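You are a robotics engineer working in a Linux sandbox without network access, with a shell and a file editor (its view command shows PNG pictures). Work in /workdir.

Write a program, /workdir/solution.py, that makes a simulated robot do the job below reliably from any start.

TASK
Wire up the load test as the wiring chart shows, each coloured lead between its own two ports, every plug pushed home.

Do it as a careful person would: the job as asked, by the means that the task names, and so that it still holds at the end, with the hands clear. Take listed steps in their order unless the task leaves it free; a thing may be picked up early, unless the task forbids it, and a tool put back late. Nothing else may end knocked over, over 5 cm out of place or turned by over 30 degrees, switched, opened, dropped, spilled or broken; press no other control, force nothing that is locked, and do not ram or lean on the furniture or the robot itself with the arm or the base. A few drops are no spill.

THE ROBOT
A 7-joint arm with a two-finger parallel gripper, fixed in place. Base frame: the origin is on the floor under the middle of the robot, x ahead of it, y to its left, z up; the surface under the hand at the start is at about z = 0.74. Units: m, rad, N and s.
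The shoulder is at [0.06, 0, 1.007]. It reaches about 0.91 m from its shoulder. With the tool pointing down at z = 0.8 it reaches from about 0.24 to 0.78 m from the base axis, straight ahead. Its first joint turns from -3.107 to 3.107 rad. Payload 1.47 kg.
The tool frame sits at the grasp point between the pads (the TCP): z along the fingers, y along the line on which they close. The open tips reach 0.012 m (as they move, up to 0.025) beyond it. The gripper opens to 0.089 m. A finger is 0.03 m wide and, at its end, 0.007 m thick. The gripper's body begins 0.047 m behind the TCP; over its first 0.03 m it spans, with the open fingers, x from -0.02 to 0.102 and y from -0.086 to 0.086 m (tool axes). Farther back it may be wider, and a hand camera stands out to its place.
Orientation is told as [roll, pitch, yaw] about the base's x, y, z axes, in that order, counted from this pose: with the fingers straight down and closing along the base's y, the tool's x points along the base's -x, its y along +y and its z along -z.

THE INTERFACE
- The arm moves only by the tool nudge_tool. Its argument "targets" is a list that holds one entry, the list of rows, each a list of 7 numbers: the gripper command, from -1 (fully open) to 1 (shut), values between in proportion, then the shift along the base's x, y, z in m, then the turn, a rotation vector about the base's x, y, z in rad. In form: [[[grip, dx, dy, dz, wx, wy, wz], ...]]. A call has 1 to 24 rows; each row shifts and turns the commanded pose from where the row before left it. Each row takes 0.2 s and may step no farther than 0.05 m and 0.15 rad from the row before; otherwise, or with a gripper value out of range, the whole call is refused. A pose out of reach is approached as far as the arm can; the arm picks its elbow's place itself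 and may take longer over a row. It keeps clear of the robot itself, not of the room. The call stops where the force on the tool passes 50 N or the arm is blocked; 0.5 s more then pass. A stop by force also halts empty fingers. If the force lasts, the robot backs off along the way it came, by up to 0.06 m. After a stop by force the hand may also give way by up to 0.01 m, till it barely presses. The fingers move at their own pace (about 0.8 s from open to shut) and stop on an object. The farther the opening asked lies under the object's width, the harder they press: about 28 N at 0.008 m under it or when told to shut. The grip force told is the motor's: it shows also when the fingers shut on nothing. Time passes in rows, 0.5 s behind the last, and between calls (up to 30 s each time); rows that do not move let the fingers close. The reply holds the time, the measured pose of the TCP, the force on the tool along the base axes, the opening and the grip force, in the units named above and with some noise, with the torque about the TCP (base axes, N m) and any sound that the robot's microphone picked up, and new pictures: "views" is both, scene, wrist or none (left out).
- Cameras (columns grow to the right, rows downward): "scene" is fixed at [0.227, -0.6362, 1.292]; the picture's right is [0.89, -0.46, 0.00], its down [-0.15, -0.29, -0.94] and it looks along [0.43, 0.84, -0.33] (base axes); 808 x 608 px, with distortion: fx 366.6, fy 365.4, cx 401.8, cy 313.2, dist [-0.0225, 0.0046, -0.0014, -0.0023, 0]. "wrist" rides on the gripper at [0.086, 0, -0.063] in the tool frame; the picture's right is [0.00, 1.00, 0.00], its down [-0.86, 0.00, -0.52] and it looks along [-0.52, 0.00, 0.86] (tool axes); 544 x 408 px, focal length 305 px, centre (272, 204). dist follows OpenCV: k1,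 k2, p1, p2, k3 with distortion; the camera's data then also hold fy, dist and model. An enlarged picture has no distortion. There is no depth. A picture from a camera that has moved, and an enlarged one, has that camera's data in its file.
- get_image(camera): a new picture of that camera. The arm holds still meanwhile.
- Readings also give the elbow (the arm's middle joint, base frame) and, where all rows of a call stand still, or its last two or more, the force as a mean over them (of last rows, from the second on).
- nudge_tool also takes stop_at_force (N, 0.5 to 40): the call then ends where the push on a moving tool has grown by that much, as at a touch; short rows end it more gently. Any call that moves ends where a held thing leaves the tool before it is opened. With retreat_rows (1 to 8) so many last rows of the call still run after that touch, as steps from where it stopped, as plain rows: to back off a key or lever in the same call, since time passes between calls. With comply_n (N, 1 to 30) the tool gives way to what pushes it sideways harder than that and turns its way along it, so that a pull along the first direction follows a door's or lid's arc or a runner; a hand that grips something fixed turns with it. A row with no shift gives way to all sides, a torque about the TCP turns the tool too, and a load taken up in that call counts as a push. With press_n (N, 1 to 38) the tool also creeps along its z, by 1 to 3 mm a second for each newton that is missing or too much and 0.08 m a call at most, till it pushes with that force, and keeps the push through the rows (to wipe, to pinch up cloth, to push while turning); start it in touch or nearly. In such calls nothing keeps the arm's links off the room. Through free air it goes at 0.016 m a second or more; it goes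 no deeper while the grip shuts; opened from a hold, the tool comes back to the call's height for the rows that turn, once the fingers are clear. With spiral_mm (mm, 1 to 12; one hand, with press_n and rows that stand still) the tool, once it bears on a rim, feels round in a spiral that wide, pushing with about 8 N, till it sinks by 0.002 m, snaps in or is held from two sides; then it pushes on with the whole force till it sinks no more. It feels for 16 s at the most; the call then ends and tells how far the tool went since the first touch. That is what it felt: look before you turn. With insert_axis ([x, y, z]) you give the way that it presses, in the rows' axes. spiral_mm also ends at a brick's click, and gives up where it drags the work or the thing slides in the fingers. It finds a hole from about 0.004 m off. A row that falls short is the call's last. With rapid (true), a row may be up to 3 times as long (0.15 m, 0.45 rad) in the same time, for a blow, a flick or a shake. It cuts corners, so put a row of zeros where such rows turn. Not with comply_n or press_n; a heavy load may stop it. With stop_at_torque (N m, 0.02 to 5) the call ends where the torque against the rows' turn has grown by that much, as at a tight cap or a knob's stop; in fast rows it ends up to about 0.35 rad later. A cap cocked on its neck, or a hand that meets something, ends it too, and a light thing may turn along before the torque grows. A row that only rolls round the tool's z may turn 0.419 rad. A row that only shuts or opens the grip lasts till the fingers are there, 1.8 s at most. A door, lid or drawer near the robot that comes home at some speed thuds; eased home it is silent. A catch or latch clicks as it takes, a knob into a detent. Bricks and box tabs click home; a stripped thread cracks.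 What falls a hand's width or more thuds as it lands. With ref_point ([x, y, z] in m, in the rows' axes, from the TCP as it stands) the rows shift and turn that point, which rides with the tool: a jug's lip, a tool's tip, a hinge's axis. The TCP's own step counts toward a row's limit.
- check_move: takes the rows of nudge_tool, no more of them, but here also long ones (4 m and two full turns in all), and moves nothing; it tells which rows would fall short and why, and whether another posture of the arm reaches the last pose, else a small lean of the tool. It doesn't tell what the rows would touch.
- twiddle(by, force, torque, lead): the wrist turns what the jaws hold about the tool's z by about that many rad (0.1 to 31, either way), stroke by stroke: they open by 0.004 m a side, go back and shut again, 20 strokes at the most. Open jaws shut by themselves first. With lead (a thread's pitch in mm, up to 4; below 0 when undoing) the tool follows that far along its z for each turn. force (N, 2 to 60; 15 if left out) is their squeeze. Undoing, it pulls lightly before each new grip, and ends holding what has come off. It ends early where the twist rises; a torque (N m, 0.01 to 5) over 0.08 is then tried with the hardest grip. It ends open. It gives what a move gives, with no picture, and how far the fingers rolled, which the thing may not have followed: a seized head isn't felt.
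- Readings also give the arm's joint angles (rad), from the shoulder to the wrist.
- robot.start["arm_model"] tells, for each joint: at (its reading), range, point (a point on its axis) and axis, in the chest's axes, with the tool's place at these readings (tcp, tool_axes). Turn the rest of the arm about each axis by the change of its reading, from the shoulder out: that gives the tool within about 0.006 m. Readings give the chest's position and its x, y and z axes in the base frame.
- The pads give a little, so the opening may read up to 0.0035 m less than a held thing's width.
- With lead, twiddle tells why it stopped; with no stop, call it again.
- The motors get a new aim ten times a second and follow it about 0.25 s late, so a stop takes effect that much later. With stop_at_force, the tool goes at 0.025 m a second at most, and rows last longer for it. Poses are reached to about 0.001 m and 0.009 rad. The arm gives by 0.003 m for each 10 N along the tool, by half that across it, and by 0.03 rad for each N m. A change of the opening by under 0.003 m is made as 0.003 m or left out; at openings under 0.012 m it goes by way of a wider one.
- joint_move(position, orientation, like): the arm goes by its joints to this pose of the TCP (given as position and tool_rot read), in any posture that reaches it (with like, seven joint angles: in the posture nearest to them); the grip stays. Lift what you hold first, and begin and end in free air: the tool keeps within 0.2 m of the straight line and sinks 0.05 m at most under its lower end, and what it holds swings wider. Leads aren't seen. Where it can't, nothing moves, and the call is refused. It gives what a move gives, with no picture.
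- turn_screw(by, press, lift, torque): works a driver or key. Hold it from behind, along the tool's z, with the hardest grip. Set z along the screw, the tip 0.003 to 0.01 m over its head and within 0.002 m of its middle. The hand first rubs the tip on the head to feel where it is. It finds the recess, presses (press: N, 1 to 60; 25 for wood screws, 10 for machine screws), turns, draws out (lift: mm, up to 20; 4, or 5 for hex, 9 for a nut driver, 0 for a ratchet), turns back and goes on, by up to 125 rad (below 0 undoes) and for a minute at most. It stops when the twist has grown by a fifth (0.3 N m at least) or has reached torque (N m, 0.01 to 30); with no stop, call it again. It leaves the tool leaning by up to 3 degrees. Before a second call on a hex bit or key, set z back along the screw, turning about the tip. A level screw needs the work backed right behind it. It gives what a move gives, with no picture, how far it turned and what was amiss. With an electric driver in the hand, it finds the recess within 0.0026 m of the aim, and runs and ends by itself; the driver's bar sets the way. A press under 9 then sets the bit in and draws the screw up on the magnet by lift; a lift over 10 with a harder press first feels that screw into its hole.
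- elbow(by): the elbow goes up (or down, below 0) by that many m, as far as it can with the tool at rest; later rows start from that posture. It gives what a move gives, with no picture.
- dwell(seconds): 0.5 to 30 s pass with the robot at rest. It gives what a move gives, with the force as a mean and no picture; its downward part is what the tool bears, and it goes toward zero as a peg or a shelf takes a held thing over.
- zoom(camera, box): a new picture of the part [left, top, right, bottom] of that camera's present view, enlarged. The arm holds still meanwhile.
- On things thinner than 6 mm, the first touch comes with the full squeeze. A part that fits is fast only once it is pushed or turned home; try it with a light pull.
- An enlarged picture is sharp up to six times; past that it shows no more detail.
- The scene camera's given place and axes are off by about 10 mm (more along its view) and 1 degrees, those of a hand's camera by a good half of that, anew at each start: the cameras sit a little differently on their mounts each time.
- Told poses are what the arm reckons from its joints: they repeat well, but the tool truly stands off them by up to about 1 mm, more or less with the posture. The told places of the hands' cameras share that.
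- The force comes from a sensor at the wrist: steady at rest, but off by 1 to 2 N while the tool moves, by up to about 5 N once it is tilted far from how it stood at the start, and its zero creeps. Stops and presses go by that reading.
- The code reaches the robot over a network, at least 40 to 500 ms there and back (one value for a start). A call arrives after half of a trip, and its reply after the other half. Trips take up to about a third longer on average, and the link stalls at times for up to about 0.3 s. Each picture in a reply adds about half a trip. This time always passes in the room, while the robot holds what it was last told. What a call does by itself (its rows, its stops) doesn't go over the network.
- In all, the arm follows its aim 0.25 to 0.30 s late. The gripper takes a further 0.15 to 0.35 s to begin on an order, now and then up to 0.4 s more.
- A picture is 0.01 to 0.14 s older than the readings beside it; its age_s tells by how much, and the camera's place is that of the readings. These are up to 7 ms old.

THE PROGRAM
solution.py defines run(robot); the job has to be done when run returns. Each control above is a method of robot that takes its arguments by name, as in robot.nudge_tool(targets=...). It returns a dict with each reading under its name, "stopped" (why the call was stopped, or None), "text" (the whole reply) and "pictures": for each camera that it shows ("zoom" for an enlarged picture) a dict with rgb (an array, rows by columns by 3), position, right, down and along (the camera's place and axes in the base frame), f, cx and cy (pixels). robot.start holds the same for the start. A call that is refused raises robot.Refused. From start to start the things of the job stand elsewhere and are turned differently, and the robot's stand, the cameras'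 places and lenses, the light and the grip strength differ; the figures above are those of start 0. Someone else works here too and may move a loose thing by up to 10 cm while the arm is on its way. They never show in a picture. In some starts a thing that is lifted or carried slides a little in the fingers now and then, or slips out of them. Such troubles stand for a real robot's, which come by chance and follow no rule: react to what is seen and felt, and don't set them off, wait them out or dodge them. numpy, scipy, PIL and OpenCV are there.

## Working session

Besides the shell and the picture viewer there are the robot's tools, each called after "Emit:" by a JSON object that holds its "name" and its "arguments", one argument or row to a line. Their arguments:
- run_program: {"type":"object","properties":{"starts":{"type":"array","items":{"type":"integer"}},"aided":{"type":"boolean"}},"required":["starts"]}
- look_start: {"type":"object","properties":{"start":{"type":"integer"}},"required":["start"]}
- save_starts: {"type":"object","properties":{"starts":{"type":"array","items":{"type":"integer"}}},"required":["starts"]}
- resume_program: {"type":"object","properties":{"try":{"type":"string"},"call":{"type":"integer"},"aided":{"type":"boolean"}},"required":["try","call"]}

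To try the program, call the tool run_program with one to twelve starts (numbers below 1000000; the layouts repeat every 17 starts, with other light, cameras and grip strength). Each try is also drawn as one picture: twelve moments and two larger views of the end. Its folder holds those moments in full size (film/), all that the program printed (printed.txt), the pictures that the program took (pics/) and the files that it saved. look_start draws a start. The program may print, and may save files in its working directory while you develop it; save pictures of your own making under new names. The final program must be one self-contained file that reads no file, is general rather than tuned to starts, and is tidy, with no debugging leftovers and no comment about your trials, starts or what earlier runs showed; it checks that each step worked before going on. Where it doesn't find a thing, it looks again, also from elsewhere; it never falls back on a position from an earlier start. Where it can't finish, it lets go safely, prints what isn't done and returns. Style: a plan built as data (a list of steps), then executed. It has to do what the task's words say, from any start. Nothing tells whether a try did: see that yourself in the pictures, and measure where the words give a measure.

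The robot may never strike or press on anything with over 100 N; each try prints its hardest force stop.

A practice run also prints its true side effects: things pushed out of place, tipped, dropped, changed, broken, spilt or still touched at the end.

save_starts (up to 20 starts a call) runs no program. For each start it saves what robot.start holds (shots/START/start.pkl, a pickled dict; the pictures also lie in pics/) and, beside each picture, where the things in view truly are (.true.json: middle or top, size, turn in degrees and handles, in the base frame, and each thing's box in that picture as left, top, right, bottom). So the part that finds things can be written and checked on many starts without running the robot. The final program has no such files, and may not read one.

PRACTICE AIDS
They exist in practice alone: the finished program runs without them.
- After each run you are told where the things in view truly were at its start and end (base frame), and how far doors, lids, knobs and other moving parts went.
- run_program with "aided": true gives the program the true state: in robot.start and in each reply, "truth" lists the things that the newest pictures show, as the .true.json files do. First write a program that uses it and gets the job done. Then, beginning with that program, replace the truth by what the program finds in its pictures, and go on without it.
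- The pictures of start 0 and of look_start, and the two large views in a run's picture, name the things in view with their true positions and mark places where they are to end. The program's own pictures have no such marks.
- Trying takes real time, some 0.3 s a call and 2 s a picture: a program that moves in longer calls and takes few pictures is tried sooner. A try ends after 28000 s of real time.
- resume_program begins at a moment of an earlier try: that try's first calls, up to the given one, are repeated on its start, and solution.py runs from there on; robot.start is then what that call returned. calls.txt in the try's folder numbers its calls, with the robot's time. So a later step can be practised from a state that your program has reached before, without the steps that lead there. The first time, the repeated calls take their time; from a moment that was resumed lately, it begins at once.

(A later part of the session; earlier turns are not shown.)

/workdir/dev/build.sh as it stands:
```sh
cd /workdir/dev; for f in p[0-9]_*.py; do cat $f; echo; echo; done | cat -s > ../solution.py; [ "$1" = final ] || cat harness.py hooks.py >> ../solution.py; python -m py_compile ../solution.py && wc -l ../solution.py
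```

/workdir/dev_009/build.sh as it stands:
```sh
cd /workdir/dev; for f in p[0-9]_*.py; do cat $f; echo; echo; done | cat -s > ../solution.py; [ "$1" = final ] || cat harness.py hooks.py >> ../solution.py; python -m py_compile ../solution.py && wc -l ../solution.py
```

Emit:
{"name": "resume_program", "arguments": {
  "try": "010_start16",
  "call": 245
}}

```text
start 16: the program ran to its end; ended at 530 s after 104 calls; force stops 0; side effects: none; picture: runs/011_start16/film.png
truly, at the start (base frame, m): red lead middle [0.343, 0.3, 0.742]; red plug middle [0.484, 0.313, 0.746], turned -99.0 degrees; red plug middle [0.474, 0.246, 0.746], turned -99.0 degrees; yellow lead middle [0.324, 0.427, 0.742]; yellow plug middle [0.464, 0.451, 0.746], turned -94.0 degrees; yellow plug middle [0.46, 0.383, 0.746], turned -94.0 degrees; black lead middle [0.395, 0.032, 0.742]; black plug middle [0.537, 0.032, 0.746], turned -104.0 degrees; black plug middle [0.521, -0.034, 0.746], turned -104.0 degrees; green lead middle [0.348, 0.124, 0.742]; green plug middle [0.489, 0.146, 0.746], turned -95.0 degrees; green plug middle [0.483, 0.078, 0.746], turned -95.0 degrees; orange lead middle [0.325, -0.234, 0.742]; orange plug middle [0.453, -0.171, 0.746], turned -78.0 degrees; orange plug middle [0.468, -0.238, 0.746], turned -78.0 degrees; blue lead middle [0.399, -0.152, 0.743]
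truly, at the end (base frame, m): red lead middle [0.414, 0.274, 0.752]; red plug middle [0.486, 0.315, 0.746], turned -109.0 degrees; red plug middle [0.592, 0.265, 0.786], turned -90.0 degrees; yellow lead middle [0.324, 0.427, 0.742]; yellow plug middle [0.464, 0.451, 0.746], turned -94.0 degrees; yellow plug middle [0.46, 0.383, 0.746], turned -94.0 degrees; black lead middle [0.439, 0.127, 0.753]; black plug middle [0.592, 0.22, 0.786], turned -90.0 degrees; black plug middle [0.519, -0.039, 0.746], turned -129.0 degrees; green lead middle [0.414, 0.158, 0.751]; green plug middle [0.592, 0.175, 0.786], turned -90.0 degrees; green plug middle [0.483, 0.076, 0.746], turned -90.0 degrees; orange lead middle [0.414, -0.24, 0.753]; orange plug middle [0.453, -0.169, 0.746], turned -84.0 degrees; orange plug middle [0.592, -0.205, 0.786], turned -90.0 degrees; blue lead middle [0.436, -0.122, 0.752]
```

```bash
cd /workdir; grep -v "^   \[" runs/011_start16/out.txt | cut -c1-200
```

```text
>> row [0.604625100412445, 0.4103590157307418, 0.7867298928028872] 0.0004318601987825361 mount [-1.5, -3.3, -12.0, 7.4, -11.2, 2.6]
>> standing 2 0.003
>> standing 3 0.007500000000000001
>> standing 10 inf
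>> standing 10 inf
>> standing 10 inf
SEATED 4 gaps [3.0, 7.5, -0.5, 0.0]
STEP ('red', 2) press 0.003
>> push d 15.4 r 0.2 u -0.1  F 0.0 r 0.0 u 0.0 
>> push d 15.4 r 0.1 u -0.1  F 7.5 r 2.5 u 2.6 
>> push d 16.6 r 0.2 u -0.3  F 12.5 r 3.5 u 3.9 
>> push d 18.9 r 0.0 u -0.4  F 12.9 r 3.0 u 2.8 
>> push d 18.9 r 0.1 u -0.6  F 20.1 r 4.4 u 5.5 
>> push d 19.0 r 0.1 u -0.9  F 25.8 r 4.9 u 6.1 
>> push d 19.3 r 0.1 u -1.4  F 30.6 r 4.3 u 4.8 
>> push d 20.3 r 0.4 u -1.8  F 34.0 r 4.4 u 4.7 
>> push d 24.6 r 0.5 u -2.3  F 29.5 r 2.0 u 1.0 
>> pushed False 24.6
STEP ('black', 3) press 0.007500000000000001
>> push d 10.8 r 0.4 u 0.2  F 0.0 r 0.0 u 0.0 
>> push d 11.5 r 0.2 u 0.0  F 6.3 r 1.6 u 2.9 
>> push d 12.6 r 0.3 u 0.0  F 10.5 r 2.5 u 4.4 
>> push d 13.5 r 0.1 u -0.0  F 14.0 r 2.4 u 4.6 
>> push d 14.6 r 0.2 u 0.1  F 19.1 r 3.3 u 6.6 
>> push d 18.9 r 0.2 u 0.1  F 15.8 r 1.5 u 2.1 
>> push d 18.9 r 0.1 u 0.1  F 22.6 r 2.3 u 4.8 
>> push d 19.0 r 0.1 u -0.0  F 28.7 r 3.8 u 6.3 
>> push d 20.9 r 0.1 u -0.4  F 31.3 r 3.0 u 4.4 
>> push d 24.0 r 0.0 u -0.6  F 29.8 r 1.6 u 2.3 
>> pushed False 24.0
True
SEATED 4 gaps [-0.5, 0.0, -0.5, 0.0]
False
[Step(port=0, colour='red', done=False, shifts=0, setbacks=0, presses=0), Step(port=1, colour='yellow', done=False, shifts=0, setbacks=0, presses=0), Step(port=2, colour='red', done=np.True_, shifts=0
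>> scene 8 + 4 [('red', 92, 122, 0.02, 0), ('ora', 647, 140, 0.02, 0), ('ora', 580, 155, 0.04, 21), ('yel', 23, 149, 0.06, 0), ('yel', -44, 144, 0.1, 0), ('gre', 334, 124, 0.04, 0), ('blu', 555, 69, 0
STEP ('orange', 10) plug_in 0
>> measure [647.3, 140.1, 0.0] yaw 13 misfit 0.04 moved 0.8
>> touch 0.5
>> grasped dz 0.5 tip [-39.2, 0.0, 25.6] tilt 7.8 open 0.0124
>> inspect 2 [0.9, 0.4, -0.2] -0.6
>> port r -0.2 u 0.0 match 0.78
>> push d -3.1 r 0.5 u 0.9  F 0.0 r 0.0 u 0.0 
>> push d -0.8 r 0.8 u 0.8  F 0.0 r -0.2 u 0.0 
>> push d 1.7 r 0.7 u 0.7  F -0.1 r -0.1 u 0.2 
>> push d 4.0 r 0.2 u 0.0  F 0.6 r -0.5 u -0.3 
>> push d 5.4 r 0.4 u -0.0  F 3.6 r -0.9 u 0.6 
>> push d 6.2 r 0.2 u -0.1  F 6.4 r -1.0 u 1.2 
>> push d 9.3 r 0.1 u 0.1  F 5.3 r -0.7 u 0.4 
>> push d 11.4 r 0.4 u -0.2  F 7.3 r -1.1 u 1.7 
>> push d 12.6 r 0.2 u -0.2  F 13.1 r -1.6 u 4.4 
>> push d 13.6 r 0.3 u -0.3  F 18.6 r -1.5 u 5.2 
>> push d 17.7 r 0.3 u -0.1  F 15.5 r -0.7 u 2.3 snap
>> pushed True 17.7
real 130.63446521759033
```

```bash
cd /workdir; bash dev/build.sh
```

```text
1302 ../solution.py
```

Emit:
{"name": "run_program", "arguments": {
  "starts": [18,19,21,23,24,25,27,28,29,30,31,32]
}}

```text
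start 18: the program ran to its end; ended at 967 s after 609 calls; force stops 0; side effects: none; picture: runs/012_start18/film.png
truly, at the start (base frame, m): red lead middle [0.093, 0.484, 0.742]; red plug middle [0.201, 0.577, 0.746], turned -63.0 degrees; red plug middle [0.231, 0.517, 0.746], turned -63.0 degrees; yellow lead middle [0.013, 0.552, 0.742]; yellow plug middle [0.117, 0.649, 0.746], turned -61.0 degrees; yellow plug middle [0.15, 0.59, 0.746], turned -61.0 degrees; black lead middle [0.332, 0.289, 0.742]; black plug middle [0.452, 0.365, 0.746], turned -71.0 degrees; black plug middle [0.474, 0.301, 0.746], turned -71.0 degrees; green lead middle [0.261, 0.406, 0.742]; green plug middle [0.379, 0.485, 0.746], turned -70.0 degrees; green plug middle [0.403, 0.421, 0.746], turned -70.0 degrees; orange lead middle [0.512, 0.005, 0.743]; orange plug middle [0.538, 0.144, 0.746], turned -27.0 degrees; orange plug middle [0.601, 0.118, 0.746], turned -24.0 degrees; blue lead middle [0.5, 0.122, 0.742]
truly, at the end (base frame, m): red lead middle [0.169, 0.553, 0.761]; red plug middle [0.198, 0.708, 0.786], turned -45.0 degrees; red plug middle [0.302, 0.606, 0.786], turned -45.0 degrees; yellow lead middle [0.242, 0.499, 0.766]; yellow plug middle [0.235, 0.674, 0.786], turned -45.0 degrees; yellow plug middle [0.426, 0.482, 0.786], turned -45.0 degrees; black lead middle [0.3, 0.422, 0.762]; black plug middle [0.334, 0.575, 0.786], turned -45.0 degrees; black plug middle [0.455, 0.452, 0.786], turned -45.0 degrees; green lead middle [0.328, 0.396, 0.76]; green plug middle [0.366, 0.543, 0.786], turned -45.0 degrees; green plug middle [0.486, 0.423, 0.786], turned -45.0 degrees; orange lead middle [0.48, 0.242, 0.763]; orange plug middle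 [0.515, 0.392, 0.786], turned -45.0 degrees; orange plug middle [0.635, 0.274, 0.786], turned -45.0 degrees; blue lead middle [0.512, 0.212, 0.762]

start 19: the program ran to its end; ended at 2043 s after 1367 calls; force stops 0; side effects: none; picture: runs/012_start19/film.png
truly, at the start (base frame, m): red lead middle [0.205, 0.496, 0.742]; red plug middle [0.29, 0.61, 0.746], turned -51.0 degrees; red plug middle [0.333, 0.557, 0.746], turned -51.0 degrees; yellow lead middle [0.012, 0.579, 0.742]; yellow plug middle [0.13, 0.658, 0.746], turned -70.0 degrees; yellow plug middle [0.154, 0.594, 0.746], turned -70.0 degrees; black lead middle [0.314, 0.351, 0.743]; black plug middle [0.444, 0.411, 0.746], turned -77.0 degrees; black plug middle [0.455, 0.343, 0.746], turned -81.0 degrees; green lead middle [0.245, 0.386, 0.743]; green plug middle [0.345, 0.493, 0.746], turned -58.0 degrees; green plug middle [0.373, 0.437, 0.747], turned -49.0 degrees; orange lead middle [0.46, 0.076, 0.741]; orange plug middle [0.509, 0.209, 0.746], turned -37.0 degrees; orange plug middle [0.566, 0.171, 0.746], turned -34.0 degrees; blue lead middle [0.492, 0.191, 0.742]
truly, at the end (base frame, m): red lead middle [0.223, 0.595, 0.76]; red plug middle [0.336, 0.641, 0.786], turned -45.0 degrees; red plug middle [0.235, 0.744, 0.786], turned -45.0 degrees; yellow lead middle [0.282, 0.542, 0.772]; yellow plug middle [0.461, 0.517, 0.786], turned -46.0 degrees; yellow plug middle [0.27, 0.709, 0.786], turned -45.0 degrees; black lead middle [0.35, 0.467, 0.766]; black plug middle [0.491, 0.488, 0.786], turned -45.0 degrees; black plug middle [0.369, 0.61, 0.786], turned -45.0 degrees; green lead middle [0.361, 0.433, 0.761]; green plug middle [0.401, 0.578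, 0.786], turned -45.0 degrees; green plug middle [0.521, 0.458, 0.786], turned -45.0 degrees; orange lead middle [0.514, 0.278, 0.763]; orange plug middle [0.55, 0.427, 0.786], turned -45.0 degrees; orange plug middle [0.669, 0.309, 0.786], turned -45.0 degrees; blue lead middle [0.547, 0.248, 0.762]

start 21: the program ran to its end; ended at 999 s after 598 calls; force stops 0; side effects: none; picture: runs/012_start21/film.png
truly, at the start (base frame, m): red lead middle [0.193, 0.445, 0.744]; red plug middle [0.22, 0.584, 0.746], turned -25.0 degrees; red plug middle [0.281, 0.557, 0.746], turned -23.0 degrees; yellow lead middle [-0.018, 0.563, 0.742]; yellow plug middle [0.115, 0.613, 0.746], turned -83.0 degrees; yellow plug middle [0.123, 0.546, 0.746], turned -83.0 degrees; black lead middle [0.351, 0.245, 0.742]; black plug middle [0.421, 0.369, 0.746], turned -43.0 degrees; black plug middle [0.47, 0.323, 0.746], turned -43.0 degrees; green lead middle [0.2, 0.435, 0.744]; green plug middle [0.318, 0.508, 0.747], turned -66.0 degrees; green plug middle [0.343, 0.452, 0.746], turned -71.0 degrees; orange lead middle [0.44, 0.07, 0.743]; orange plug middle [0.557, 0.15, 0.747], turned -65.0 degrees; orange plug middle [0.582, 0.086, 0.746], turned -70.0 degrees; blue lead middle [0.486, 0.147, 0.743]
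truly, at the end (base frame, m): red lead middle [0.195, 0.544, 0.76]; red plug middle [0.199, 0.708, 0.786], turned -45.0 degrees; red plug middle [0.302, 0.606, 0.786], turned -45.0 degrees; yellow lead middle [0.239, 0.502, 0.764]; yellow plug middle [0.235, 0.673, 0.786], turned -45.0 degrees; yellow plug middle [0.425, 0.481, 0.786], turned -45.0 degrees; black lead middle [0.306, 0.417, 0.761]; black plug middle [0.334, 0.575, 0.786], turned -45.0 degrees; black plug middle [0.455, 0.451, 0.786], turned -45.0 degrees; green lead middle [0.322, 0.404, 0.761]; green plug middle [0.366, 0.543, 0.786], turned -45.0 degrees; green plug middle [0.486, 0.423, 0.786], turned -45.0 degrees; orange lead middle [0.492, 0.295, 0.771]; orange plug middle [0.515, 0.392, 0.786], turned -45.0 degrees; orange plug middle [0.634, 0.274, 0.786], turned -45.0 degrees; blue lead middle [0.505, 0.231, 0.755]

start 23: the program ran to its end; ended at 2094 s after 1454 calls; force stops 0; side effects: none; picture: runs/012_start23/film.png
truly, at the start (base frame, m): red lead middle [0.393, 0.358, 0.742]; red plug middle [0.52, 0.421, 0.746], turned -77.0 degrees; red plug middle [0.535, 0.355, 0.746], turned -78.0 degrees; yellow lead middle [0.346, 0.588, 0.742]; yellow plug middle [0.483, 0.551, 0.746], turned -119.0 degrees; yellow plug middle [0.451, 0.491, 0.746], turned -119.0 degrees; black lead middle [0.405, 0.05, 0.744]; black plug middle [0.542, 0.085, 0.746], turned -93.0 degrees; black plug middle [0.539, 0.017, 0.746], turned -93.0 degrees; green lead middle [0.377, 0.15, 0.742]; green plug middle [0.501, 0.22, 0.746], turned -74.0 degrees; green plug middle [0.519, 0.155, 0.746], turned -74.0 degrees; orange lead middle [0.42, -0.266, 0.742]; orange plug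 middle [0.551, -0.21, 0.746], turned -80.0 degrees; orange plug middle [0.562, -0.277, 0.746], turned -80.0 degrees; blue lead middle [0.302, -0.008, 0.742]
truly, at the end (base frame, m): red lead middle [0.464, 0.416, 0.759]; red plug middle [0.592, 0.51, 0.786], turned -90.0 degrees; red plug middle [0.592, 0.365, 0.786], turned -90.0 degrees; yellow lead middle [0.474, 0.322, 0.765]; yellow plug middle [0.592, 0.46, 0.786], turned -89.0 degrees; yellow plug middle [0.592, 0.189, 0.786], turned -91.0 degrees; black lead middle [0.467, 0.207, 0.762]; black plug middle [0.592, 0.32, 0.786], turned -90.0 degrees; black plug middle [0.592, 0.147, 0.786], turned -89.0 degrees; green lead middle [0.462, 0.197, 0.759]; green plug middle [0.592, 0.275, 0.786], turned -90.0 degrees; green plug middle [0.592, 0.105, 0.786], turned -90.0 degrees; orange lead middle [0.476, -0.021, 0.769]; orange plug middle [0.592, 0.063, 0.786], turned 89.0 degrees; orange plug middle [0.592, -0.105, 0.786], turned -90.0 degrees; blue lead middle [0.473, -0.051, 0.758]

start 24: the program ran to its end; ended at 1038 s after 655 calls; force stops 0; side effects: none; picture: runs/012_start24/film.png
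truly, at the start (base frame, m): red lead middle [0.051, 0.566, 0.743]; red plug middle [0.146, 0.672, 0.746], turned -57.0 degrees; red plug middle [0.184, 0.615, 0.746], turned -57.0 degrees; yellow lead middle [-0.082, 0.56, 0.742]; yellow plug middle [0.029, 0.647, 0.746], turned -65.0 degrees; yellow plug middle [0.061, 0.58, 0.746], turned -69.0 degrees; black lead middle [0.32, 0.305, 0.742]; black plug middle [0.357, 0.443, 0.746], turned -29.0 degrees; black plug middle [0.417, 0.409, 0.746], turned -29.0 degrees; green lead middle [0.166, 0.458, 0.742]; green plug middle [0.274, 0.551, 0.746], turned -63.0 degrees; green plug middle [0.305, 0.491, 0.746], turned -63.0 degrees; orange lead middle [0.39, 0.107, 0.742]; orange plug middle [0.485, 0.206, 0.747], turned -52.0 degrees; orange plug middle [0.528, 0.153, 0.746], turned -53.0 degrees; blue lead middle [0.417, 0.167, 0.744]
truly, at the end (base frame, m): red lead middle [0.096, 0.626, 0.761]; red plug middle [0.129, 0.779, 0.786], turned -45.0 degrees; red plug middle [0.231, 0.677, 0.786], turned -45.0 degrees; yellow lead middle [0.174, 0.568, 0.764]; yellow plug middle [0.164, 0.744, 0.786], turned -45.0 degrees; black lead middle [0.231, 0.492, 0.762]; black plug middle [0.263, 0.645, 0.786], turned -45.0 degrees; black plug middle [0.386, 0.523, 0.786], turned -45.0 degrees; green lead middle [0.255, 0.47, 0.759]; green plug middle [0.415, 0.493, 0.786], turned -45.0 degrees; orange lead middle [0.421, 0.327, 0.765]; orange plug middle [0.445, 0.463, 0.786], turned -45.0 degrees; orange plug middle [0.564, 0.345, 0.786], turned -45.0 degrees; blue lead middle [0.444, 0.283, 0.757]; blue plug middle [0.475, 0.434, 0.786], turned -45.0 degrees; blue plug middle [0.599, 0.309, 0.786], turned -45.0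 degrees

start 25: the program ran to its end; ended at 1126 s after 698 calls; force stops 0; side effects: none; picture: runs/012_start25/film.png
truly, at the start (base frame, m): red lead middle [0.372, 0.341, 0.742]; red plug middle [0.507, 0.384, 0.746], turned -86.0 degrees; red plug middle [0.512, 0.316, 0.746], turned -86.0 degrees; yellow lead middle [0.374, 0.525, 0.742]; yellow plug middle [0.516, 0.532, 0.746], turned -101.0 degrees; yellow plug middle [0.503, 0.465, 0.746], turned -101.0 degrees; black lead middle [0.391, 0.065, 0.743]; black plug middle [0.528, 0.109, 0.746], turned -86.0 degrees; black plug middle [0.529, 0.041, 0.746], turned -88.0 degrees; green lead middle [0.347, 0.217, 0.742]; green plug middle [0.484, 0.256, 0.746], turned -88.0 degrees; green plug middle [0.486, 0.188, 0.746], turned -88.0 degrees; orange lead middle [0.328, -0.128, 0.742]; orange plug middle [0.47, -0.143, 0.746], turned -110.0 degrees; orange plug middle [0.447, -0.207, 0.746], turned -110.0 degrees; blue lead middle [0.308, 0.001, 0.743]
truly, at the end (base frame, m): red lead middle [0.479, 0.413, 0.761]; red plug middle [0.592, 0.365, 0.786], turned -90.0 degrees; red plug middle [0.592, 0.51, 0.786], turned -90.0 degrees; yellow lead middle [0.482, 0.333, 0.773]; yellow plug middle [0.591, 0.189, 0.786], turned -90.0 degrees; yellow plug middle [0.592, 0.46, 0.786], turned -90.0 degrees; black lead middle [0.5, 0.182, 0.767]; black plug middle [0.593, 0.32, 0.786], turned -90.0 degrees; black plug middle [0.592, 0.147, 0.786], turned -90.0 degrees; green lead middle [0.463, 0.2, 0.762]; green plug middle [0.592, 0.275, 0.786], turned -90.0 degrees; green plug middle [0.592, 0.105, 0.786], turned -90.0 degrees; orange lead middle [0.462, -0.029, 0.762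]; orange plug middle [0.592, 0.063, 0.786], turned -90.0 degrees; orange plug middle [0.592, -0.105, 0.786], turned -90.0 degrees; blue lead middle [0.484, -0.017, 0.763]

start 27: the program ran to its end; ended at 1244 s after 737 calls; force stops 0; side effects: none; picture: runs/012_start27/film.png
truly, at the start (base frame, m): red lead middle [0.362, 0.158, 0.742]; red plug middle [0.464, 0.257, 0.746], turned -60.0 degrees; red plug middle [0.498, 0.198, 0.746], turned -60.0 degrees; yellow lead middle [0.394, 0.313, 0.742]; yellow plug middle [0.509, 0.355, 0.746], turned -61.0 degrees; yellow plug middle [0.542, 0.295, 0.746], turned -61.0 degrees; black lead middle [0.383, -0.044, 0.745]; black plug middle [0.519, 0.001, 0.746], turned -80.0 degrees; black plug middle [0.524, -0.07, 0.746], turned -88.0 degrees; green lead middle [0.389, 0.016, 0.742]; green plug middle [0.494, 0.112, 0.746], turned -61.0 degrees; green plug middle [0.527, 0.052, 0.746], turned -63.0 degrees; orange lead middle [0.342, -0.317, 0.742]; orange plug middle [0.467, -0.247, 0.746], turned -75.0 degrees; orange plug middle [0.485, -0.313, 0.746], turned -75.0 degrees; blue lead middle [0.347, -0.111, 0.743]
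truly, at the end (base frame, m): red lead middle [0.46, 0.335, 0.761]; red plug middle [0.592, 0.41, 0.786], turned -90.0 degrees; red plug middle [0.593, 0.265, 0.786], turned -90.0 degrees; yellow lead middle [0.476, 0.239, 0.766]; yellow plug middle [0.592, 0.36, 0.786], turned -90.0 degrees; yellow plug middle [0.592, 0.089, 0.786], turned -90.0 degrees; black lead middle [0.461, 0.136, 0.762]; black plug middle [0.592, 0.22, 0.786], turned -90.0 degrees; black plug middle [0.592, 0.047, 0.786], turned -90.0 degrees; green lead middle [0.462, 0.1, 0.76]; green plug middle [0.592, 0.175, 0.786], turned -90.0 degrees; green plug middle [0.592, 0.005, 0.786], turned -90.0 degrees; orange lead middle [0.478, -0.114, 0.772]; orange plug middle [0.592, -0.037, 0.786], turned 92.0 degrees; blue lead middle [0.469, -0.141, 0.76]; blue plug middle [0.592, -0.079, 0.786], turned -90.0 degrees

start 28: the program ran to its end; ended at 2905 s after 1746 calls; force stops 0; side effects: none; picture: runs/012_start28/film.png
truly, at the start (base frame, m): red lead middle [0.163, 0.474, 0.742]; red plug middle [0.183, 0.613, 0.746], turned -25.0 degrees; red plug middle [0.245, 0.592, 0.746], turned -24.0 degrees; yellow lead middle [0.006, 0.553, 0.742]; yellow plug middle [0.051, 0.688, 0.746], turned -32.0 degrees; yellow plug middle [0.109, 0.652, 0.746], turned -32.0 degrees; black lead middle [0.377, 0.259, 0.743]; black plug middle [0.419, 0.395, 0.746], turned -30.0 degrees; black plug middle [0.478, 0.36, 0.746], turned -34.0 degrees; green lead middle [0.215, 0.458, 0.744]; green plug middle [0.34, 0.528, 0.746], turned -75.0 degrees; green plug middle [0.357, 0.461, 0.746], turned -70.0 degrees; orange lead middle [0.442, 0.03, 0.742]; orange plug middle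 [0.487, 0.165, 0.746], turned -32.0 degrees; orange plug middle [0.545, 0.129, 0.746], turned -32.0 degrees; blue lead middle [0.413, 0.203, 0.743]
truly, at the end (base frame, m): red lead middle [0.125, 0.596, 0.761]; red plug middle [0.164, 0.744, 0.786], turned -45.0 degrees; red plug middle [0.267, 0.642, 0.786], turned -45.0 degrees; yellow lead middle [0.216, 0.539, 0.771]; yellow plug middle [0.391, 0.517, 0.786], turned -45.0 degrees; yellow plug middle [0.199, 0.709, 0.786], turned -45.0 degrees; black lead middle [0.303, 0.41, 0.756]; black plug middle [0.299, 0.61, 0.786], turned -45.0 degrees; black plug middle [0.428, 0.359, 0.747], turned 6.0 degrees; green lead middle [0.302, 0.423, 0.758]; green plug middle [0.33, 0.578, 0.786], turned -45.0 degrees; green plug middle [0.45, 0.458, 0.786], turned -45.0 degrees; orange lead middle [0.459, 0.28, 0.756]; orange plug middle [0.48, 0.428, 0.786], turned -45.0 degrees; orange plug middle [0.599, 0.31, 0.786], turned -45.0 degrees; blue lead middle [0.483, 0.201, 0.752]

start 29: the program ran to its end; ended at 1410 s after 726 calls; force stops 0; side effects: none; picture: runs/012_start29/film.png
truly, at the start (base frame, m): red lead middle [0.058, 0.398, 0.741]; red plug middle [0.15, 0.508, 0.747], turned -55.0 degrees; red plug middle [0.19, 0.449, 0.746], turned -50.0 degrees; yellow lead middle [-0.02, 0.548, 0.742]; yellow plug middle [0.022, 0.684, 0.746], turned -31.0 degrees; yellow plug middle [0.08, 0.649, 0.746], turned -31.0 degrees; black lead middle [0.289, 0.356, 0.742]; black plug middle [0.352, 0.484, 0.746], turned -40.0 degrees; black plug middle [0.404, 0.44, 0.746], turned -40.0 degrees; green lead middle [0.138, 0.464, 0.742]; green plug middle [0.224, 0.578, 0.746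], turned -52.0 degrees; green plug middle [0.267, 0.525, 0.746], turned -52.0 degrees; orange lead middle [0.501, 0.12, 0.742]; orange plug middle [0.524, 0.26, 0.746], turned -23.0 degrees; orange plug middle [0.587, 0.233, 0.746], turned -23.0 degrees; blue lead middle [0.303, 0.243, 0.742]
truly, at the end (base frame, m): red lead middle [0.081, 0.676, 0.778]; red plug middle [0.129, 0.78, 0.786], turned -46.0 degrees; red plug middle [0.231, 0.677, 0.786], turned -45.0 degrees; yellow lead middle [0.171, 0.577, 0.767]; yellow plug middle [0.356, 0.553, 0.786], turned -45.0 degrees; yellow plug middle [0.164, 0.744, 0.786], turned -45.0 degrees; black lead middle [0.249, 0.496, 0.765]; black plug middle [0.385, 0.523, 0.786], turned -45.0 degrees; black plug middle [0.262, 0.644, 0.786], turned -45.0 degrees; green lead middle [0.247, 0.485, 0.759]; green plug middle [0.295, 0.613, 0.786], turned -45.0 degrees; green plug middle [0.415, 0.493, 0.786], turned -45.0 degrees; orange lead middle [0.441, 0.307, 0.766]; orange plug middle [0.564, 0.345, 0.786], turned -45.0 degrees; orange plug middle [0.445, 0.464, 0.786], turned -45.0 degrees; blue lead middle [0.438, 0.287, 0.761]

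start 30: the program ran to its end; ended at 1634 s after 846 calls; force stops 0; side effects: none; picture: runs/012_start30/film.png
truly, at the start (base frame, m): red lead middle [0.348, 0.298, 0.743]; red plug middle [0.489, 0.283, 0.746], turned -105.0 degrees; red plug middle [0.466, 0.22, 0.746], turned -110.0 degrees; yellow lead middle [0.38, 0.358, 0.743]; yellow plug middle [0.483, 0.455, 0.746], turned -63.0 degrees; yellow plug middle [0.516, 0.396, 0.746], turned -67.0 degrees; black lead middle [0.408, -0.029, 0.742]; black plug middle [0.529, 0.046, 0.746], turned -72.0 degrees; black plug middle [0.55, -0.019, 0.746], turned -72.0 degrees; green lead middle [0.343, 0.154, 0.742]; green plug middle [0.48, 0.116, 0.746], turned -119.0 degrees; green plug middle [0.447, 0.057, 0.746], turned -119.0 degrees; orange lead middle [0.292, -0.199, 0.742]; orange plug middle [0.433, -0.221, 0.746], turned -113.0 degrees; orange plug middle [0.407, -0.284, 0.746], turned -113.0 degrees; blue lead middle [0.37, -0.19, 0.747]
truly, at the end (base frame, m): red lead middle [0.47, 0.308, 0.773]; red plug middle [0.593, 0.41, 0.786], turned -90.0 degrees; yellow lead middle [0.502, 0.227, 0.768]; yellow plug middle [0.592, 0.36, 0.786], turned -90.0 degrees; black lead middle [0.462, 0.12, 0.764]; black plug middle [0.592, 0.22, 0.786], turned -90.0 degrees; green lead middle [0.463, 0.101, 0.759]; green plug middle [0.592, 0.005, 0.786], turned -90.0 degrees; orange lead middle [0.462, -0.135, 0.762]; orange plug middle [0.592, -0.037, 0.786], turned -90.0 degrees; orange plug middle [0.592, -0.205, 0.786], turned -90.0 degrees; blue lead middle [0.463, -0.158, 0.762]; blue plug middle [0.592, -0.079, 0.786], turned -90.0 degrees; blue plug middle [0.592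, -0.255, 0.786], turned -90.0 degrees

start 31: the program ran to its end; ended at 982 s after 645 calls; force stops 0; side effects: none; picture: runs/012_start31/film.png
truly, at the start (base frame, m): red lead middle [0.453, 0.071, 0.742]; red plug middle [0.582, 0.012, 0.746], turned -128.0 degrees; red plug middle [0.54, -0.041, 0.746], turned -128.0 degrees; yellow lead middle [0.37, 0.104, 0.743]; yellow plug middle [0.487, 0.184, 0.746], turned -69.0 degrees; yellow plug middle [0.513, 0.118, 0.747], turned -73.0 degrees; black lead middle [0.432, -0.268, 0.742]; black plug middle [0.574, -0.259, 0.746], turned -100.0 degrees; black plug middle [0.562, -0.326, 0.746], turned -100.0 degrees; green lead middle [0.379, -0.154, 0.742]; green plug middle [0.521, -0.145, 0.746], turned -100.0 degrees; green plug middle [0.509, -0.212, 0.746], turned -100.0 degrees; orange lead middle [0.393, -0.596, 0.742]; orange plug middle [0.513, -0.52, 0.746], turned -71.0 degrees; orange plug middle [0.534, -0.585, 0.746], turned -71.0 degrees; blue lead middle [0.467, -0.442, 0.742]
truly, at the end (base frame, m): red lead middle [0.53, 0.089, 0.761]; red plug middle [0.642, 0.015, 0.786], turned -90.0 degrees; red plug middle [0.642, 0.16, 0.786], turned -90.0 degrees; yellow lead middle [0.531, -0.012, 0.769]; yellow plug middle [0.642, -0.161, 0.786], turned -90.0 degrees; yellow plug middle [0.642, 0.11, 0.786], turned -90.0 degrees; black lead middle [0.511, -0.115, 0.763]; black plug middle [0.642, -0.03, 0.786], turned -90.0 degrees; black plug middle [0.642, -0.203, 0.786], turned -90.0 degrees; green lead middle [0.512, -0.148, 0.76]; green plug middle [0.642, -0.075, 0.785], turned -90.0 degrees; green plug middle [0.642, -0.245, 0.786], turned -90.0 degrees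; orange lead middle [0.511, -0.367, 0.762]; orange plug middle [0.642, -0.287, 0.786], turned -90.0 degrees; orange plug middle [0.642, -0.455, 0.786], turned -90.0 degrees; blue lead middle [0.511, -0.417, 0.762]

start 32: the program ran to its end; ended at 1166 s after 753 calls; force stops 0; side effects: none; picture: runs/012_start32/film.png
truly, at the start (base frame, m): red lead middle [0.185, 0.326, 0.742]; red plug middle [0.229, 0.461, 0.746], turned -32.0 degrees; red plug middle [0.287, 0.425, 0.746], turned -32.0 degrees; yellow lead middle [0.12, 0.394, 0.742]; yellow plug middle [0.124, 0.537, 0.746], turned -15.0 degrees; yellow plug middle [0.19, 0.518, 0.746], turned -15.0 degrees; black lead middle [0.385, 0.181, 0.742]; black plug middle [0.445, 0.309, 0.746], turned -39.0 degrees; black plug middle [0.498, 0.267, 0.746], turned -39.0 degrees; green lead middle [0.292, 0.369, 0.742]; green plug middle [0.345, 0.507, 0.746], turned -63.0 degrees; green plug middle [0.377, 0.447, 0.746], turned -63.0 degrees; orange lead middle [0.581, -0.032, 0.742]; orange plug middle [0.633, 0.1, 0.746], turned -35.0 degrees; orange plug middle [0.688, 0.061, 0.746], turned -35.0 degrees; blue lead middle [0.455, 0.117, 0.742]
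truly, at the end (base frame, m): red lead middle [0.216, 0.53, 0.761]; red plug middle [0.336, 0.57, 0.786], turned -45.0 degrees; red plug middle [0.235, 0.674, 0.786], turned -45.0 degrees; yellow lead middle [0.284, 0.457, 0.76]; yellow plug middle [0.27, 0.638, 0.786], turned -45.0 degrees; yellow plug middle [0.461, 0.446, 0.786], turned -45.0 degrees; black lead middle [0.353, 0.376, 0.758]; black plug middle [0.369, 0.539, 0.786], turned -45.0 degrees; black plug middle [0.491, 0.416, 0.786], turned -45.0 degrees; green lead middle [0.384, 0.35, 0.761]; green plug middle [0.401, 0.507, 0.786], turned -45.0 degrees; green plug middle [0.521, 0.387, 0.786], turned -45.0 degrees; orange lead middle [0.534, 0.213, 0.769]; orange plug middle [0.551, 0.358, 0.786], turned 137.0 degrees; orange plug middle [0.67, 0.239, 0.786], turned -45.0 degrees; blue lead middle [0.538, 0.194, 0.764]
```

```bash
cd /workdir; python dev/rep.py -f 012_start18 012_start21 012_start24 012_start25 012_start27 012_start29 012_start30 012_start31 012_start32 | cut -c1-250
```

```text
== 012_start18 steps 13 shifts 1 SEATED 12 gaps [1.0, 0.0, -1.5, 0.0, 0.0, -1.0, 1.5, 0.5, 1.5, 0.5, -0.5, 0.0] real 1172
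red0  #529  shift [90,106] -23 -> [44,125] 0 (-1,0.021,26) dz0.5 dz-1.7
== 012_start21 steps 12 shifts 0 SEATED 12 gaps [0.5, -1.0, 0.0, 0.5, 0.0, 1.0, 1.5, 0.0, 1.5, 0.5, 0.5, -0.5] real 1249
ora8  #525 (666,158,0) y-57 m0.11 dz4.1 t8 o12.4 I2 [0.8,0.2,1.6] 2.1 P-0.1,-0.3,0.76 U fr10 F44 d23.5 r0.4 u-4.9 S fr0 F23 d17.4 r0.6 u0.6
== 012_start24 steps 14 shifts 2 SEATED 12 gaps [-1.5, -2.0, -0.5, 0.0, -1.0, -2.5, 0.0, 0.0, 0.5, 0.5, 0.0, 1.0] real 1294
ora10 #393 (723,179,0) y-7 m0.09 dz-0.5 t8 o12.4 I2 [-0.8,0.6,-0.0] 0.2 P-0.7,-1.4,0.75 U fr0 F15 d0.4 r-0.3 u-0.5 I2 [-0.4,-0.4,-0.2] -0.2 P-0.6,-1.3,0.76 S fr6 F18 d17.4 r0.3 u-0.7
ora8  #497  shift [668,101] -33 -> [684,108] 0 (-1,0.021,26) dz3.9 dz1.8
yel5  #570  shift [91,203] -10 -> [91,170] -10 (-1,0.021,22) dz-0.9 dz-2.8
== 012_start25 steps 16 shifts 2 SEATED 12 gaps [0.0, -0.5, 0.0, -0.5, 0.0, 0.0, 0.0, 0.5, 0.0, 0.0, 0.0, 0.0] real 1404
ora8  #490 (647,134,0) y-38 m0.12 something is under the fingers
bla3  #513  shift [397,76] -22 -> [335,101] -22 (-11,0.021,21) dz0.3 dz-1.8
ora8  #583 (646,134,0) y-40 m0.13 something is under the fingers
ora8  #608  shift [645,133] -40 -> [609,169] -34 (-58,0.014,8) dz0.1 dz-2.3
== 012_start27 steps 17 shifts 4 SEATED 12 gaps [0.5, 1.0, 0.0, 0.5, 0.5, 0.0, 1.0, 0.5, 2.0, 1.5, 0.5, 0.5] SEATED 12 gaps [0.5, 1.5, 0.5, 0.5, 0.5, 0.0, 1.0, 0.5, 1.0, 1.5, 0.5, 1.0] real 1512
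bla6  #442  shift [479,84] -19 -> [429,84] -19 (-11,0.021,55) dz1.7 dz-0.4
bla6  #470  shift [424,85] -29 -> [459,121] -29 (-21,0.021,58) dz4.5 dz3.3
bla6  #497  shift [454,119] -36 -> [423,106] -34 (-1,0.021,65) dz1.4 dz-0.4
bla6  #524  shift [425,103] -36 -> [444,149] -34 (-1,0.021,76) dz1.6 dz-0.2
ora8  #694  U fr0 F44 d23.1 r-0.3 u-2.3
== 012_start29 steps 16 shifts 4 SEATED 12 gaps [-0.5, -0.5, -0.5, 0.5, -0.5, -1.0, -1.5, -2.0, -2.0, -2.5, -3.0, -3.0] real 1665
blu11 #317 (559,137,0) y-1 m0.03 dz-2.6 t8 o12.3 I2 [-1.9,-0.2,-0.0] 0.4 P0.2,-1.0,0.67 U fr0 F16 d4.6 r1.2 u-0.4 I2 [-0.8,-0.4,-0.2] -0.0 P0.1,-1.1,0.67 S fr5 F16 d19.2 r-0.3 u-0.8
red0  #565  shift [253,202] -98 -> [182,132] -34 (-66,0.014,48) dz5.8 the lead is not in the jaws
red0  #590  shift [251,198] -105 -> [180,128] -34 (-75,0.014,39) dz1.9 dz0.3
red0  #616  shift [242,195] -114 -> [171,125] -34 (-113,0.014,40) dz0.4 dz-2.2
red0  #642  shift [157,185] -98 -> [157,135] -34 (-82,0.014,78) dz0.3 dz0.1
== 012_start30 steps 25 shifts 12 SEATED 12 gaps [0.0, 0.5, 1.0, 0.0, 1.0, -3.0, 0.0, 0.0, 0.0, 0.5, 0.0, 0.0] real 1818
red0  #348 (192,142,0) y-12 m0.02 dz3.9 t8 o11.6 I2 [2.1,-1.4,-0.3] -0.9 P0.0,-0.4,0.77 U fr2 F2 d8.1 r0.7 u0.7 the plug is not in the jaws
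red0  #389  the lead lies where the hand cannot take it
ora8  #534  shift [624,171] -32 -> [594,158] -32 (-21,0.021,42) dz0.1 dz-2.1
red0  #604  shift [6,5] 1 -> [-25,82] 1 (-41,0.021,2) dz10.1 something is under the fingers
red0  #624  the lead lies where the hand cannot take it
red0  #638  shift [6,5] 3 -> [-25,82] 0 (-38,0.021,2) dz21.8 something is under the fingers
red0  #657  the lead lies where the hand cannot take it
red0  #671  shift [7,5] 6 -> [-24,82] 0 (-50,0.021,1) dz0.2 dz-2.0
red0  #696  the lead lies where the hand cannot take it
red0  #710  the lead lies where the hand cannot take it
red0  #722  the lead lies where the hand cannot take it
red0  #736  shift [306,29] -22 -> [306,112] -22 (-74,0.014,140) dz1.2 dz3.2
red0  #761  shift [314,42] -29 -> [314,126] -29 (-98,0.014,174) dz0.0 dz4.7
== 012_start31 steps 14 shifts 0 SEATED 12 gaps [2.0, 0.0, 0.5, 0.5, 2.0, -3.0, 1.0, 0.0, 0.0, 0.5, -1.5, -0.5] SEATED 12 gaps [1.0, 0.5, 0.5, 0.5, 0.5, -3.0, 1.0, 0.5, 0.5, 0.0, -1.0, 1.0] real 1174
red0  #580  U fr0 F41 d23.7 r-0.3 u-4.3
gre4  #601  U fr0 F44 d23.7 r0.1 u-3.7
== 012_start32 steps 20 shifts 6 SEATED 12 gaps [0.5, 0.5, 1.5, 0.5, 0.5, 1.5, 1.5, 0.0, 0.5, -0.5, 0.0, 0.0] real 1502
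yel1  #258  the arm cannot take the plug from where it lies
yel1  #458  the arm cannot take the plug from where it lies
bla3  #524  shift [400,122] -7 -> [350,122] 0 (-21,0.021,15) dz4.9 dz10.8
bla3  #548  shift [329,-6] 1 -> [329,93] 0 (-50,0.021,116) dz51.0 something is under the fingers
bla3  #567  the lead lies where the hand cannot take it
bla3  #579  shift [327,-6] 1 -> [327,93] 1 (-50,0.021,120) dz49.7 something is under the fingers
yel1  #598  shift [63,198] 88 -> [51,187] 0 (-11,0.021,29) dz1.2 dz-1.0
bla3  #670  shift [391,119] -0 -> [360,131] 0 (-1,0.021,49) dz4.9 dz2.8
```

```bash
cd /workdir; python dev/rep.py -f 012_start19 012_start23 012_start28 | cut -c1-150
```

```text
== 012_start19 steps 53 shifts 29 SEATED 11 gaps [-0.5, 0.5, -0.5, 0.5, 0.0, 0.5, 0.5, 1.5, 0.5, -3.0, -0.5] Not done, or not confirmed: the yellow le
ora10 #475  the arm cannot take the plug from where it lies
ora10 #539  the arm cannot take the plug from where it lies
ora10 #557  shift [648,185] -30 -> [648,185] -30 (-21,0.021,0) dz1.6 dz-0.3
ora10 #582  the arm cannot take the plug from where it lies
ora10 #600  the arm cannot take the plug from where it lies
ora10 #618  shift [648,183] -32 -> [660,171] -32 (-11,0.021,0) dz1.6 dz-0.2
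ora10 #643  the arm cannot take the plug from where it lies
ora10 #661  the arm cannot take the plug from where it lies
ora10 #679  shift [659,169] -36 -> [659,169] -34 (-11,0.021,0) dz1.7 dz-0.3
ora10 #704  the arm cannot take the plug from where it lies
ora10 #722  the arm cannot take the plug from where it lies
ora10 #740  shift [658,167] -35 -> [658,167] -34 (-58,0.014,0) dz1.4 dz-0.8
ora10 #765  the arm cannot take the plug from where it lies
ora10 #783  the arm cannot take the plug from where it lies
ora10 #801  shift [657,166] -34 -> [657,166] -34 (-1,0.021,0) dz1.3 dz-0.0
ora10 #826  the arm cannot take the plug from where it lies
ora10 #844  the arm cannot take the plug from where it lies
ora10 #862  shift [656,165] -34 -> [656,181] 0 (-21,0.021,0) dz-0.7 dz-1.2
yel1  #963  the lead lies where the hand cannot take it
yel1  #977  the lead lies where the hand cannot take it
yel1  #989  the lead lies where the hand cannot take it
yel1  #1001  the lead lies where the hand cannot take it
yel1  #1025  shift [317,2] 2 -> [270,49] 2 (-45,0.021,179) dz1.9 dz-1.0
yel1  #1049  the lead lies where the hand cannot take it
yel1  #1061  the lead lies where the hand cannot take it
yel1  #1073  the lead lies where the hand cannot take it
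yel1  #1085  the lead lies where the hand cannot take it
yel1  #1097  the lead lies where the hand cannot take it
yel1  #1109  the lead lies where the hand cannot take it
yel1  #1121  the lead lies where the hand cannot take it
yel1  #1133  the lead lies where the hand cannot take it
yel1  #1145  the lead lies where the hand cannot take it
yel1  #1169  shift [318,3] 1 -> [271,50] 0 (-45,0.021,185) dz1.8 dz-1.1
yel1  #1193  the lead lies where the hand cannot take it
yel1  #1205  the lead lies where the hand cannot take it
yel1  #1217  the lead lies where the hand cannot take it
yel1  #1241  shift [318,-1] -0 -> [271,45] -0 (-45,0.021,161) dz2.0 dz-0.7
yel1  #1277  the lead lies where the hand cannot take it
yel1  #1289  the lead lies where the hand cannot take it
yel1  #1313  shift [318,3] -1 -> [271,50] -1 (-48,0.021,187) dz19.4 something is under the fingers
yel1  #1332  the lead lies where the hand cannot take it
== 012_start23 steps 44 shifts 30 SEATED 11 gaps [-0.5, -0.5, 0.0, -0.5, -1.0, -0.5, 1.0, 0.5, 0.5, 0.5, 0.5] Not done, or not confirmed: the yellow l
ora10 #174 (787,48,0) y10 m0.03 dz0.2 t8 o12.4 I2 [1.2,0.6,-0.4] -1.0 P-0.1,-0.6,0.74 U fr0 F17 d-0.8 r-0.3 u-0.8 I2 [-1.3,0.6,0.9] 1.7 P-0.5,-0.8,0.6
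red0  #377 (89,87,0) y8 m0.03 dz-0.1 t8 o12.4 the lead did not follow
blu9  #450  shift [466,163] 12 -> [466,113] 0 (-58,0.014,21) dz-0.2 dz-2.4
yel1  #521  shift [-47,124] 73 -> [-47,124] 0 (-21,0.021,5) dz-0.0 dz-1.2
bla6  #593  shift [570,118] -119 -> [547,141] -34 (-11,0.021,33) dz2.5 dz0.1
red2  #729  U fr24 F42 d23.8 r0.5 u-2.9
yel1  #782  shift [316,-2] 0 -> [284,74] 0 (-45,0.021,153) dz-0.2 dz-3.2
yel1  #806  the lead lies where the hand cannot take it
yel1  #818  the lead lies where the hand cannot take it
yel1  #844  shift [316,-1] 0 -> [284,75] 0 (-45,0.021,154) dz0.0 dz-3.0
yel1  #882  shift [317,0] 1 -> [285,77] 0 (-48,0.021,167) dz7.8 something is under the fingers
yel1  #902  the lead lies where the hand cannot take it
yel1  #928  shift [318,-2] 1 -> [286,74] 0 (-48,0.021,154) dz9.0 something is under the fingers
yel1  #951  the lead lies where the hand cannot take it
yel1  #975  shift [318,-1] 1 -> [286,75] 0 (-48,0.021,154) dz8.6 something is under the fingers
yel1  #1012  shift [317,1] 2 -> [285,78] 0 (-41,0.021,174) dz18.7 something is under the fingers
yel1  #1031  the lead lies where the hand cannot take it
yel1  #1043  the lead lies where the hand cannot take it
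yel1  #1069  shift [315,-1] 1 -> [283,75] 0 (-45,0.021,156) dz0.0 dz-3.0
yel1  #1107  shift [318,-1] -2 -> [286,75] -2 (-45,0.021,155) dz-0.2 dz-3.4
yel1  #1145  shift [318,-0] -2 -> [286,76] -2 (-45,0.021,156) dz0.0 dz-3.5
yel1  #1169  the lead lies where the hand cannot take it
yel1  #1181  the lead lies where the hand cannot take it
yel1  #1207  shift [316,0] -2 -> [284,77] 0 (-48,0.021,166) dz37.0 something is under the fingers
yel1  #1252  shift [290,1] 0 -> [258,78] 0 (-45,0.021,0) dz2.1 the lead is not in the jaws
yel1  #1285  shift [317,2] -1 -> [270,49] 0 (-48,0.021,177) dz34.4 something is under the fingers
yel1  #1304  the lead lies where the hand cannot take it
yel1  #1316  the lead lies where the hand cannot take it
yel1  #1352  shift [27,-1] 1 -> [-42,69] 0 (-45,0.021,0) dz40.7 something is under the fingers
yel1  #1371  the lead lies where the hand cannot take it
yel1  #1383  the lead lies where the hand cannot take it
yel1  #1407  shift [317,-1] -0 -> [285,75] 0 (-45,0.021,160) dz0.0 dz-3.3
yel1  #1431  the lead lies where the hand cannot take it
== 012_start28 steps 60 shifts 16 Not done, or not confirmed: the black lead in the adapter's IN - port. Not done, or not confirmed: the blue lead in 
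bla3  #125  the arm cannot take the plug from where it lies
bla6  #505  shift [498,65] -6 -> [545,112] 0 (-1,0.021,24) dz0.4 dz-1.1
blu9  #530  shift [547,129] -64 -> [547,162] -34 (-1,0.021,36) dz12.8 something is under the fingers
bla6  #549  shift [542,107] -28 -> [512,94] -28 (-1,0.021,45) dz0.6 dz-0.9
bla6  #574  shift [511,93] -24 -> [480,80] 0 (-1,0.021,40) dz0.8 dz-1.3
bla6  #599  shift [479,80] 1 -> [526,128] 0 (-1,0.021,37) dz0.6 dz-1.1
bla6  #624  shift [521,127] -20 -> [498,103] 0 (-1,0.021,55) dz0.8 dz-1.0
bla6  #649 (499,98,0) y-2 m0.06 something is under the fingers
bla6  #671  shift [498,98] -3 -> [421,130] 0 (-1,0.021,51) dz0.8 dz-1.0
blu9  #696  shift [440,137] -32 -> [490,137] 0 (-86,0.014,86) dz0.7 dz2.1
blu9  #724  shift [474,142] 17 -> [498,119] 17 (-96,0.014,75) dz1.2 dz-1.1
bla6  #751  shift [458,142] 61 -> [425,142] 0 (-1,0.021,86) dz4.3 dz3.0
bla6  #778 (425,143,0) y3 m0.07 something is under the fingers
bla6  #803 (420,142,0) y10 m0.07 something is under the fingers
bla6  #825 (416,142,0) y15 m0.06 something is under the fingers
bla6  #847 (414,142,0) y15 m0.05 something is under the fingers
bla6  #869 (412,141,0) y17 m0.06 something is under the fingers
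blu9  #891  shift [428,145] -11 -> [489,120] 0 (-99,0.014,53) dz3.7 the lead is not in the jaws
bla6  #914 (409,142,0) y22 m0.08 something is under the fingers
blu9  #940  shift [423,143] -7 -> [515,105] 0 (-92,0.014,57) dz0.7 dz-1.6
bla6  #971 (455,144,0) y78 m0.07 something is under the fingers
blu9  #995 (466,128,0) y40 m0.14 something is under the fingers
bla6  #1019 (452,144,0) y76 m0.07 something is under the fingers
blu9  #1043  shift [464,133] 40 -> [495,120] 34 (-105,0.014,57) dz1.3 dz-1.2
blu9  #1070 (486,147,0) y15 m0.29 something is under the fingers
bla6  #1096 (467,152,0) y49 m0.11 something is under the fingers
bla6  #1123 (467,154,0) y51 m0.15 something is under the fingers
blu9  #1149 (485,149,0) y16 m0.31 something is under the fingers
bla6  #1175 (466,156,0) y54 m0.13 something is under the fingers
blu9  #1201 (485,150,0) y19 m0.34 something is under the fingers
blu9  #1227 (485,149,0) y18 m0.30 something is under the fingers
bla6  #1253 (464,158,0) y59 m0.11 something is under the fingers
blu9  #1279  the plug is not where it was seen
blu9  #1303 (484,150,0) y18 m0.34 something is under the fingers
bla6  #1329 (463,158,0) y60 m0.10 something is under the fingers
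bla6  #1355 (462,159,0) y62 m0.11 something is under the fingers
blu9  #1381  the plug is not where it was seen
blu9  #1405 (484,149,0) y18 m0.31 something is under the fingers
blu9  #1431 (483,150,0) y21 m0.34 something is under the fingers
bla6  #1457 (462,158,0) y61 m0.10 something is under the fingers
blu9  #1483 (484,150,0) y20 m0.32 something is under the fingers
bla6  #1509  shift [458,159] 62 -> [427,146] 34 (-1,0.021,32) dz1.3 dz-0.0
blu9  #1537 (450,145,0) y0 m0.17 something is under the fingers
bla6  #1562 (430,149,0) y38 m0.04 something is under the fingers
bla6  #1587 (428,150,0) y40 m0.04 something is under the fingers
blu9  #1612  shift [449,148] 4 -> [484,113] 0 (-87,0.014,56) dz0.8 dz0.7
blu9  #1639 (469,117,0) y10 m0.32 something is under the fingers
blu9  #1663 (467,116,0) y14 m0.34 something is under the fingers
blu9  #1687  shift [464,115] 20 -> [487,92] 20 (-1,0.021,57) dz5.0 dz3.0
blu9  #1714 (488,89,0) y7 m0.24 something is under the fingers
```

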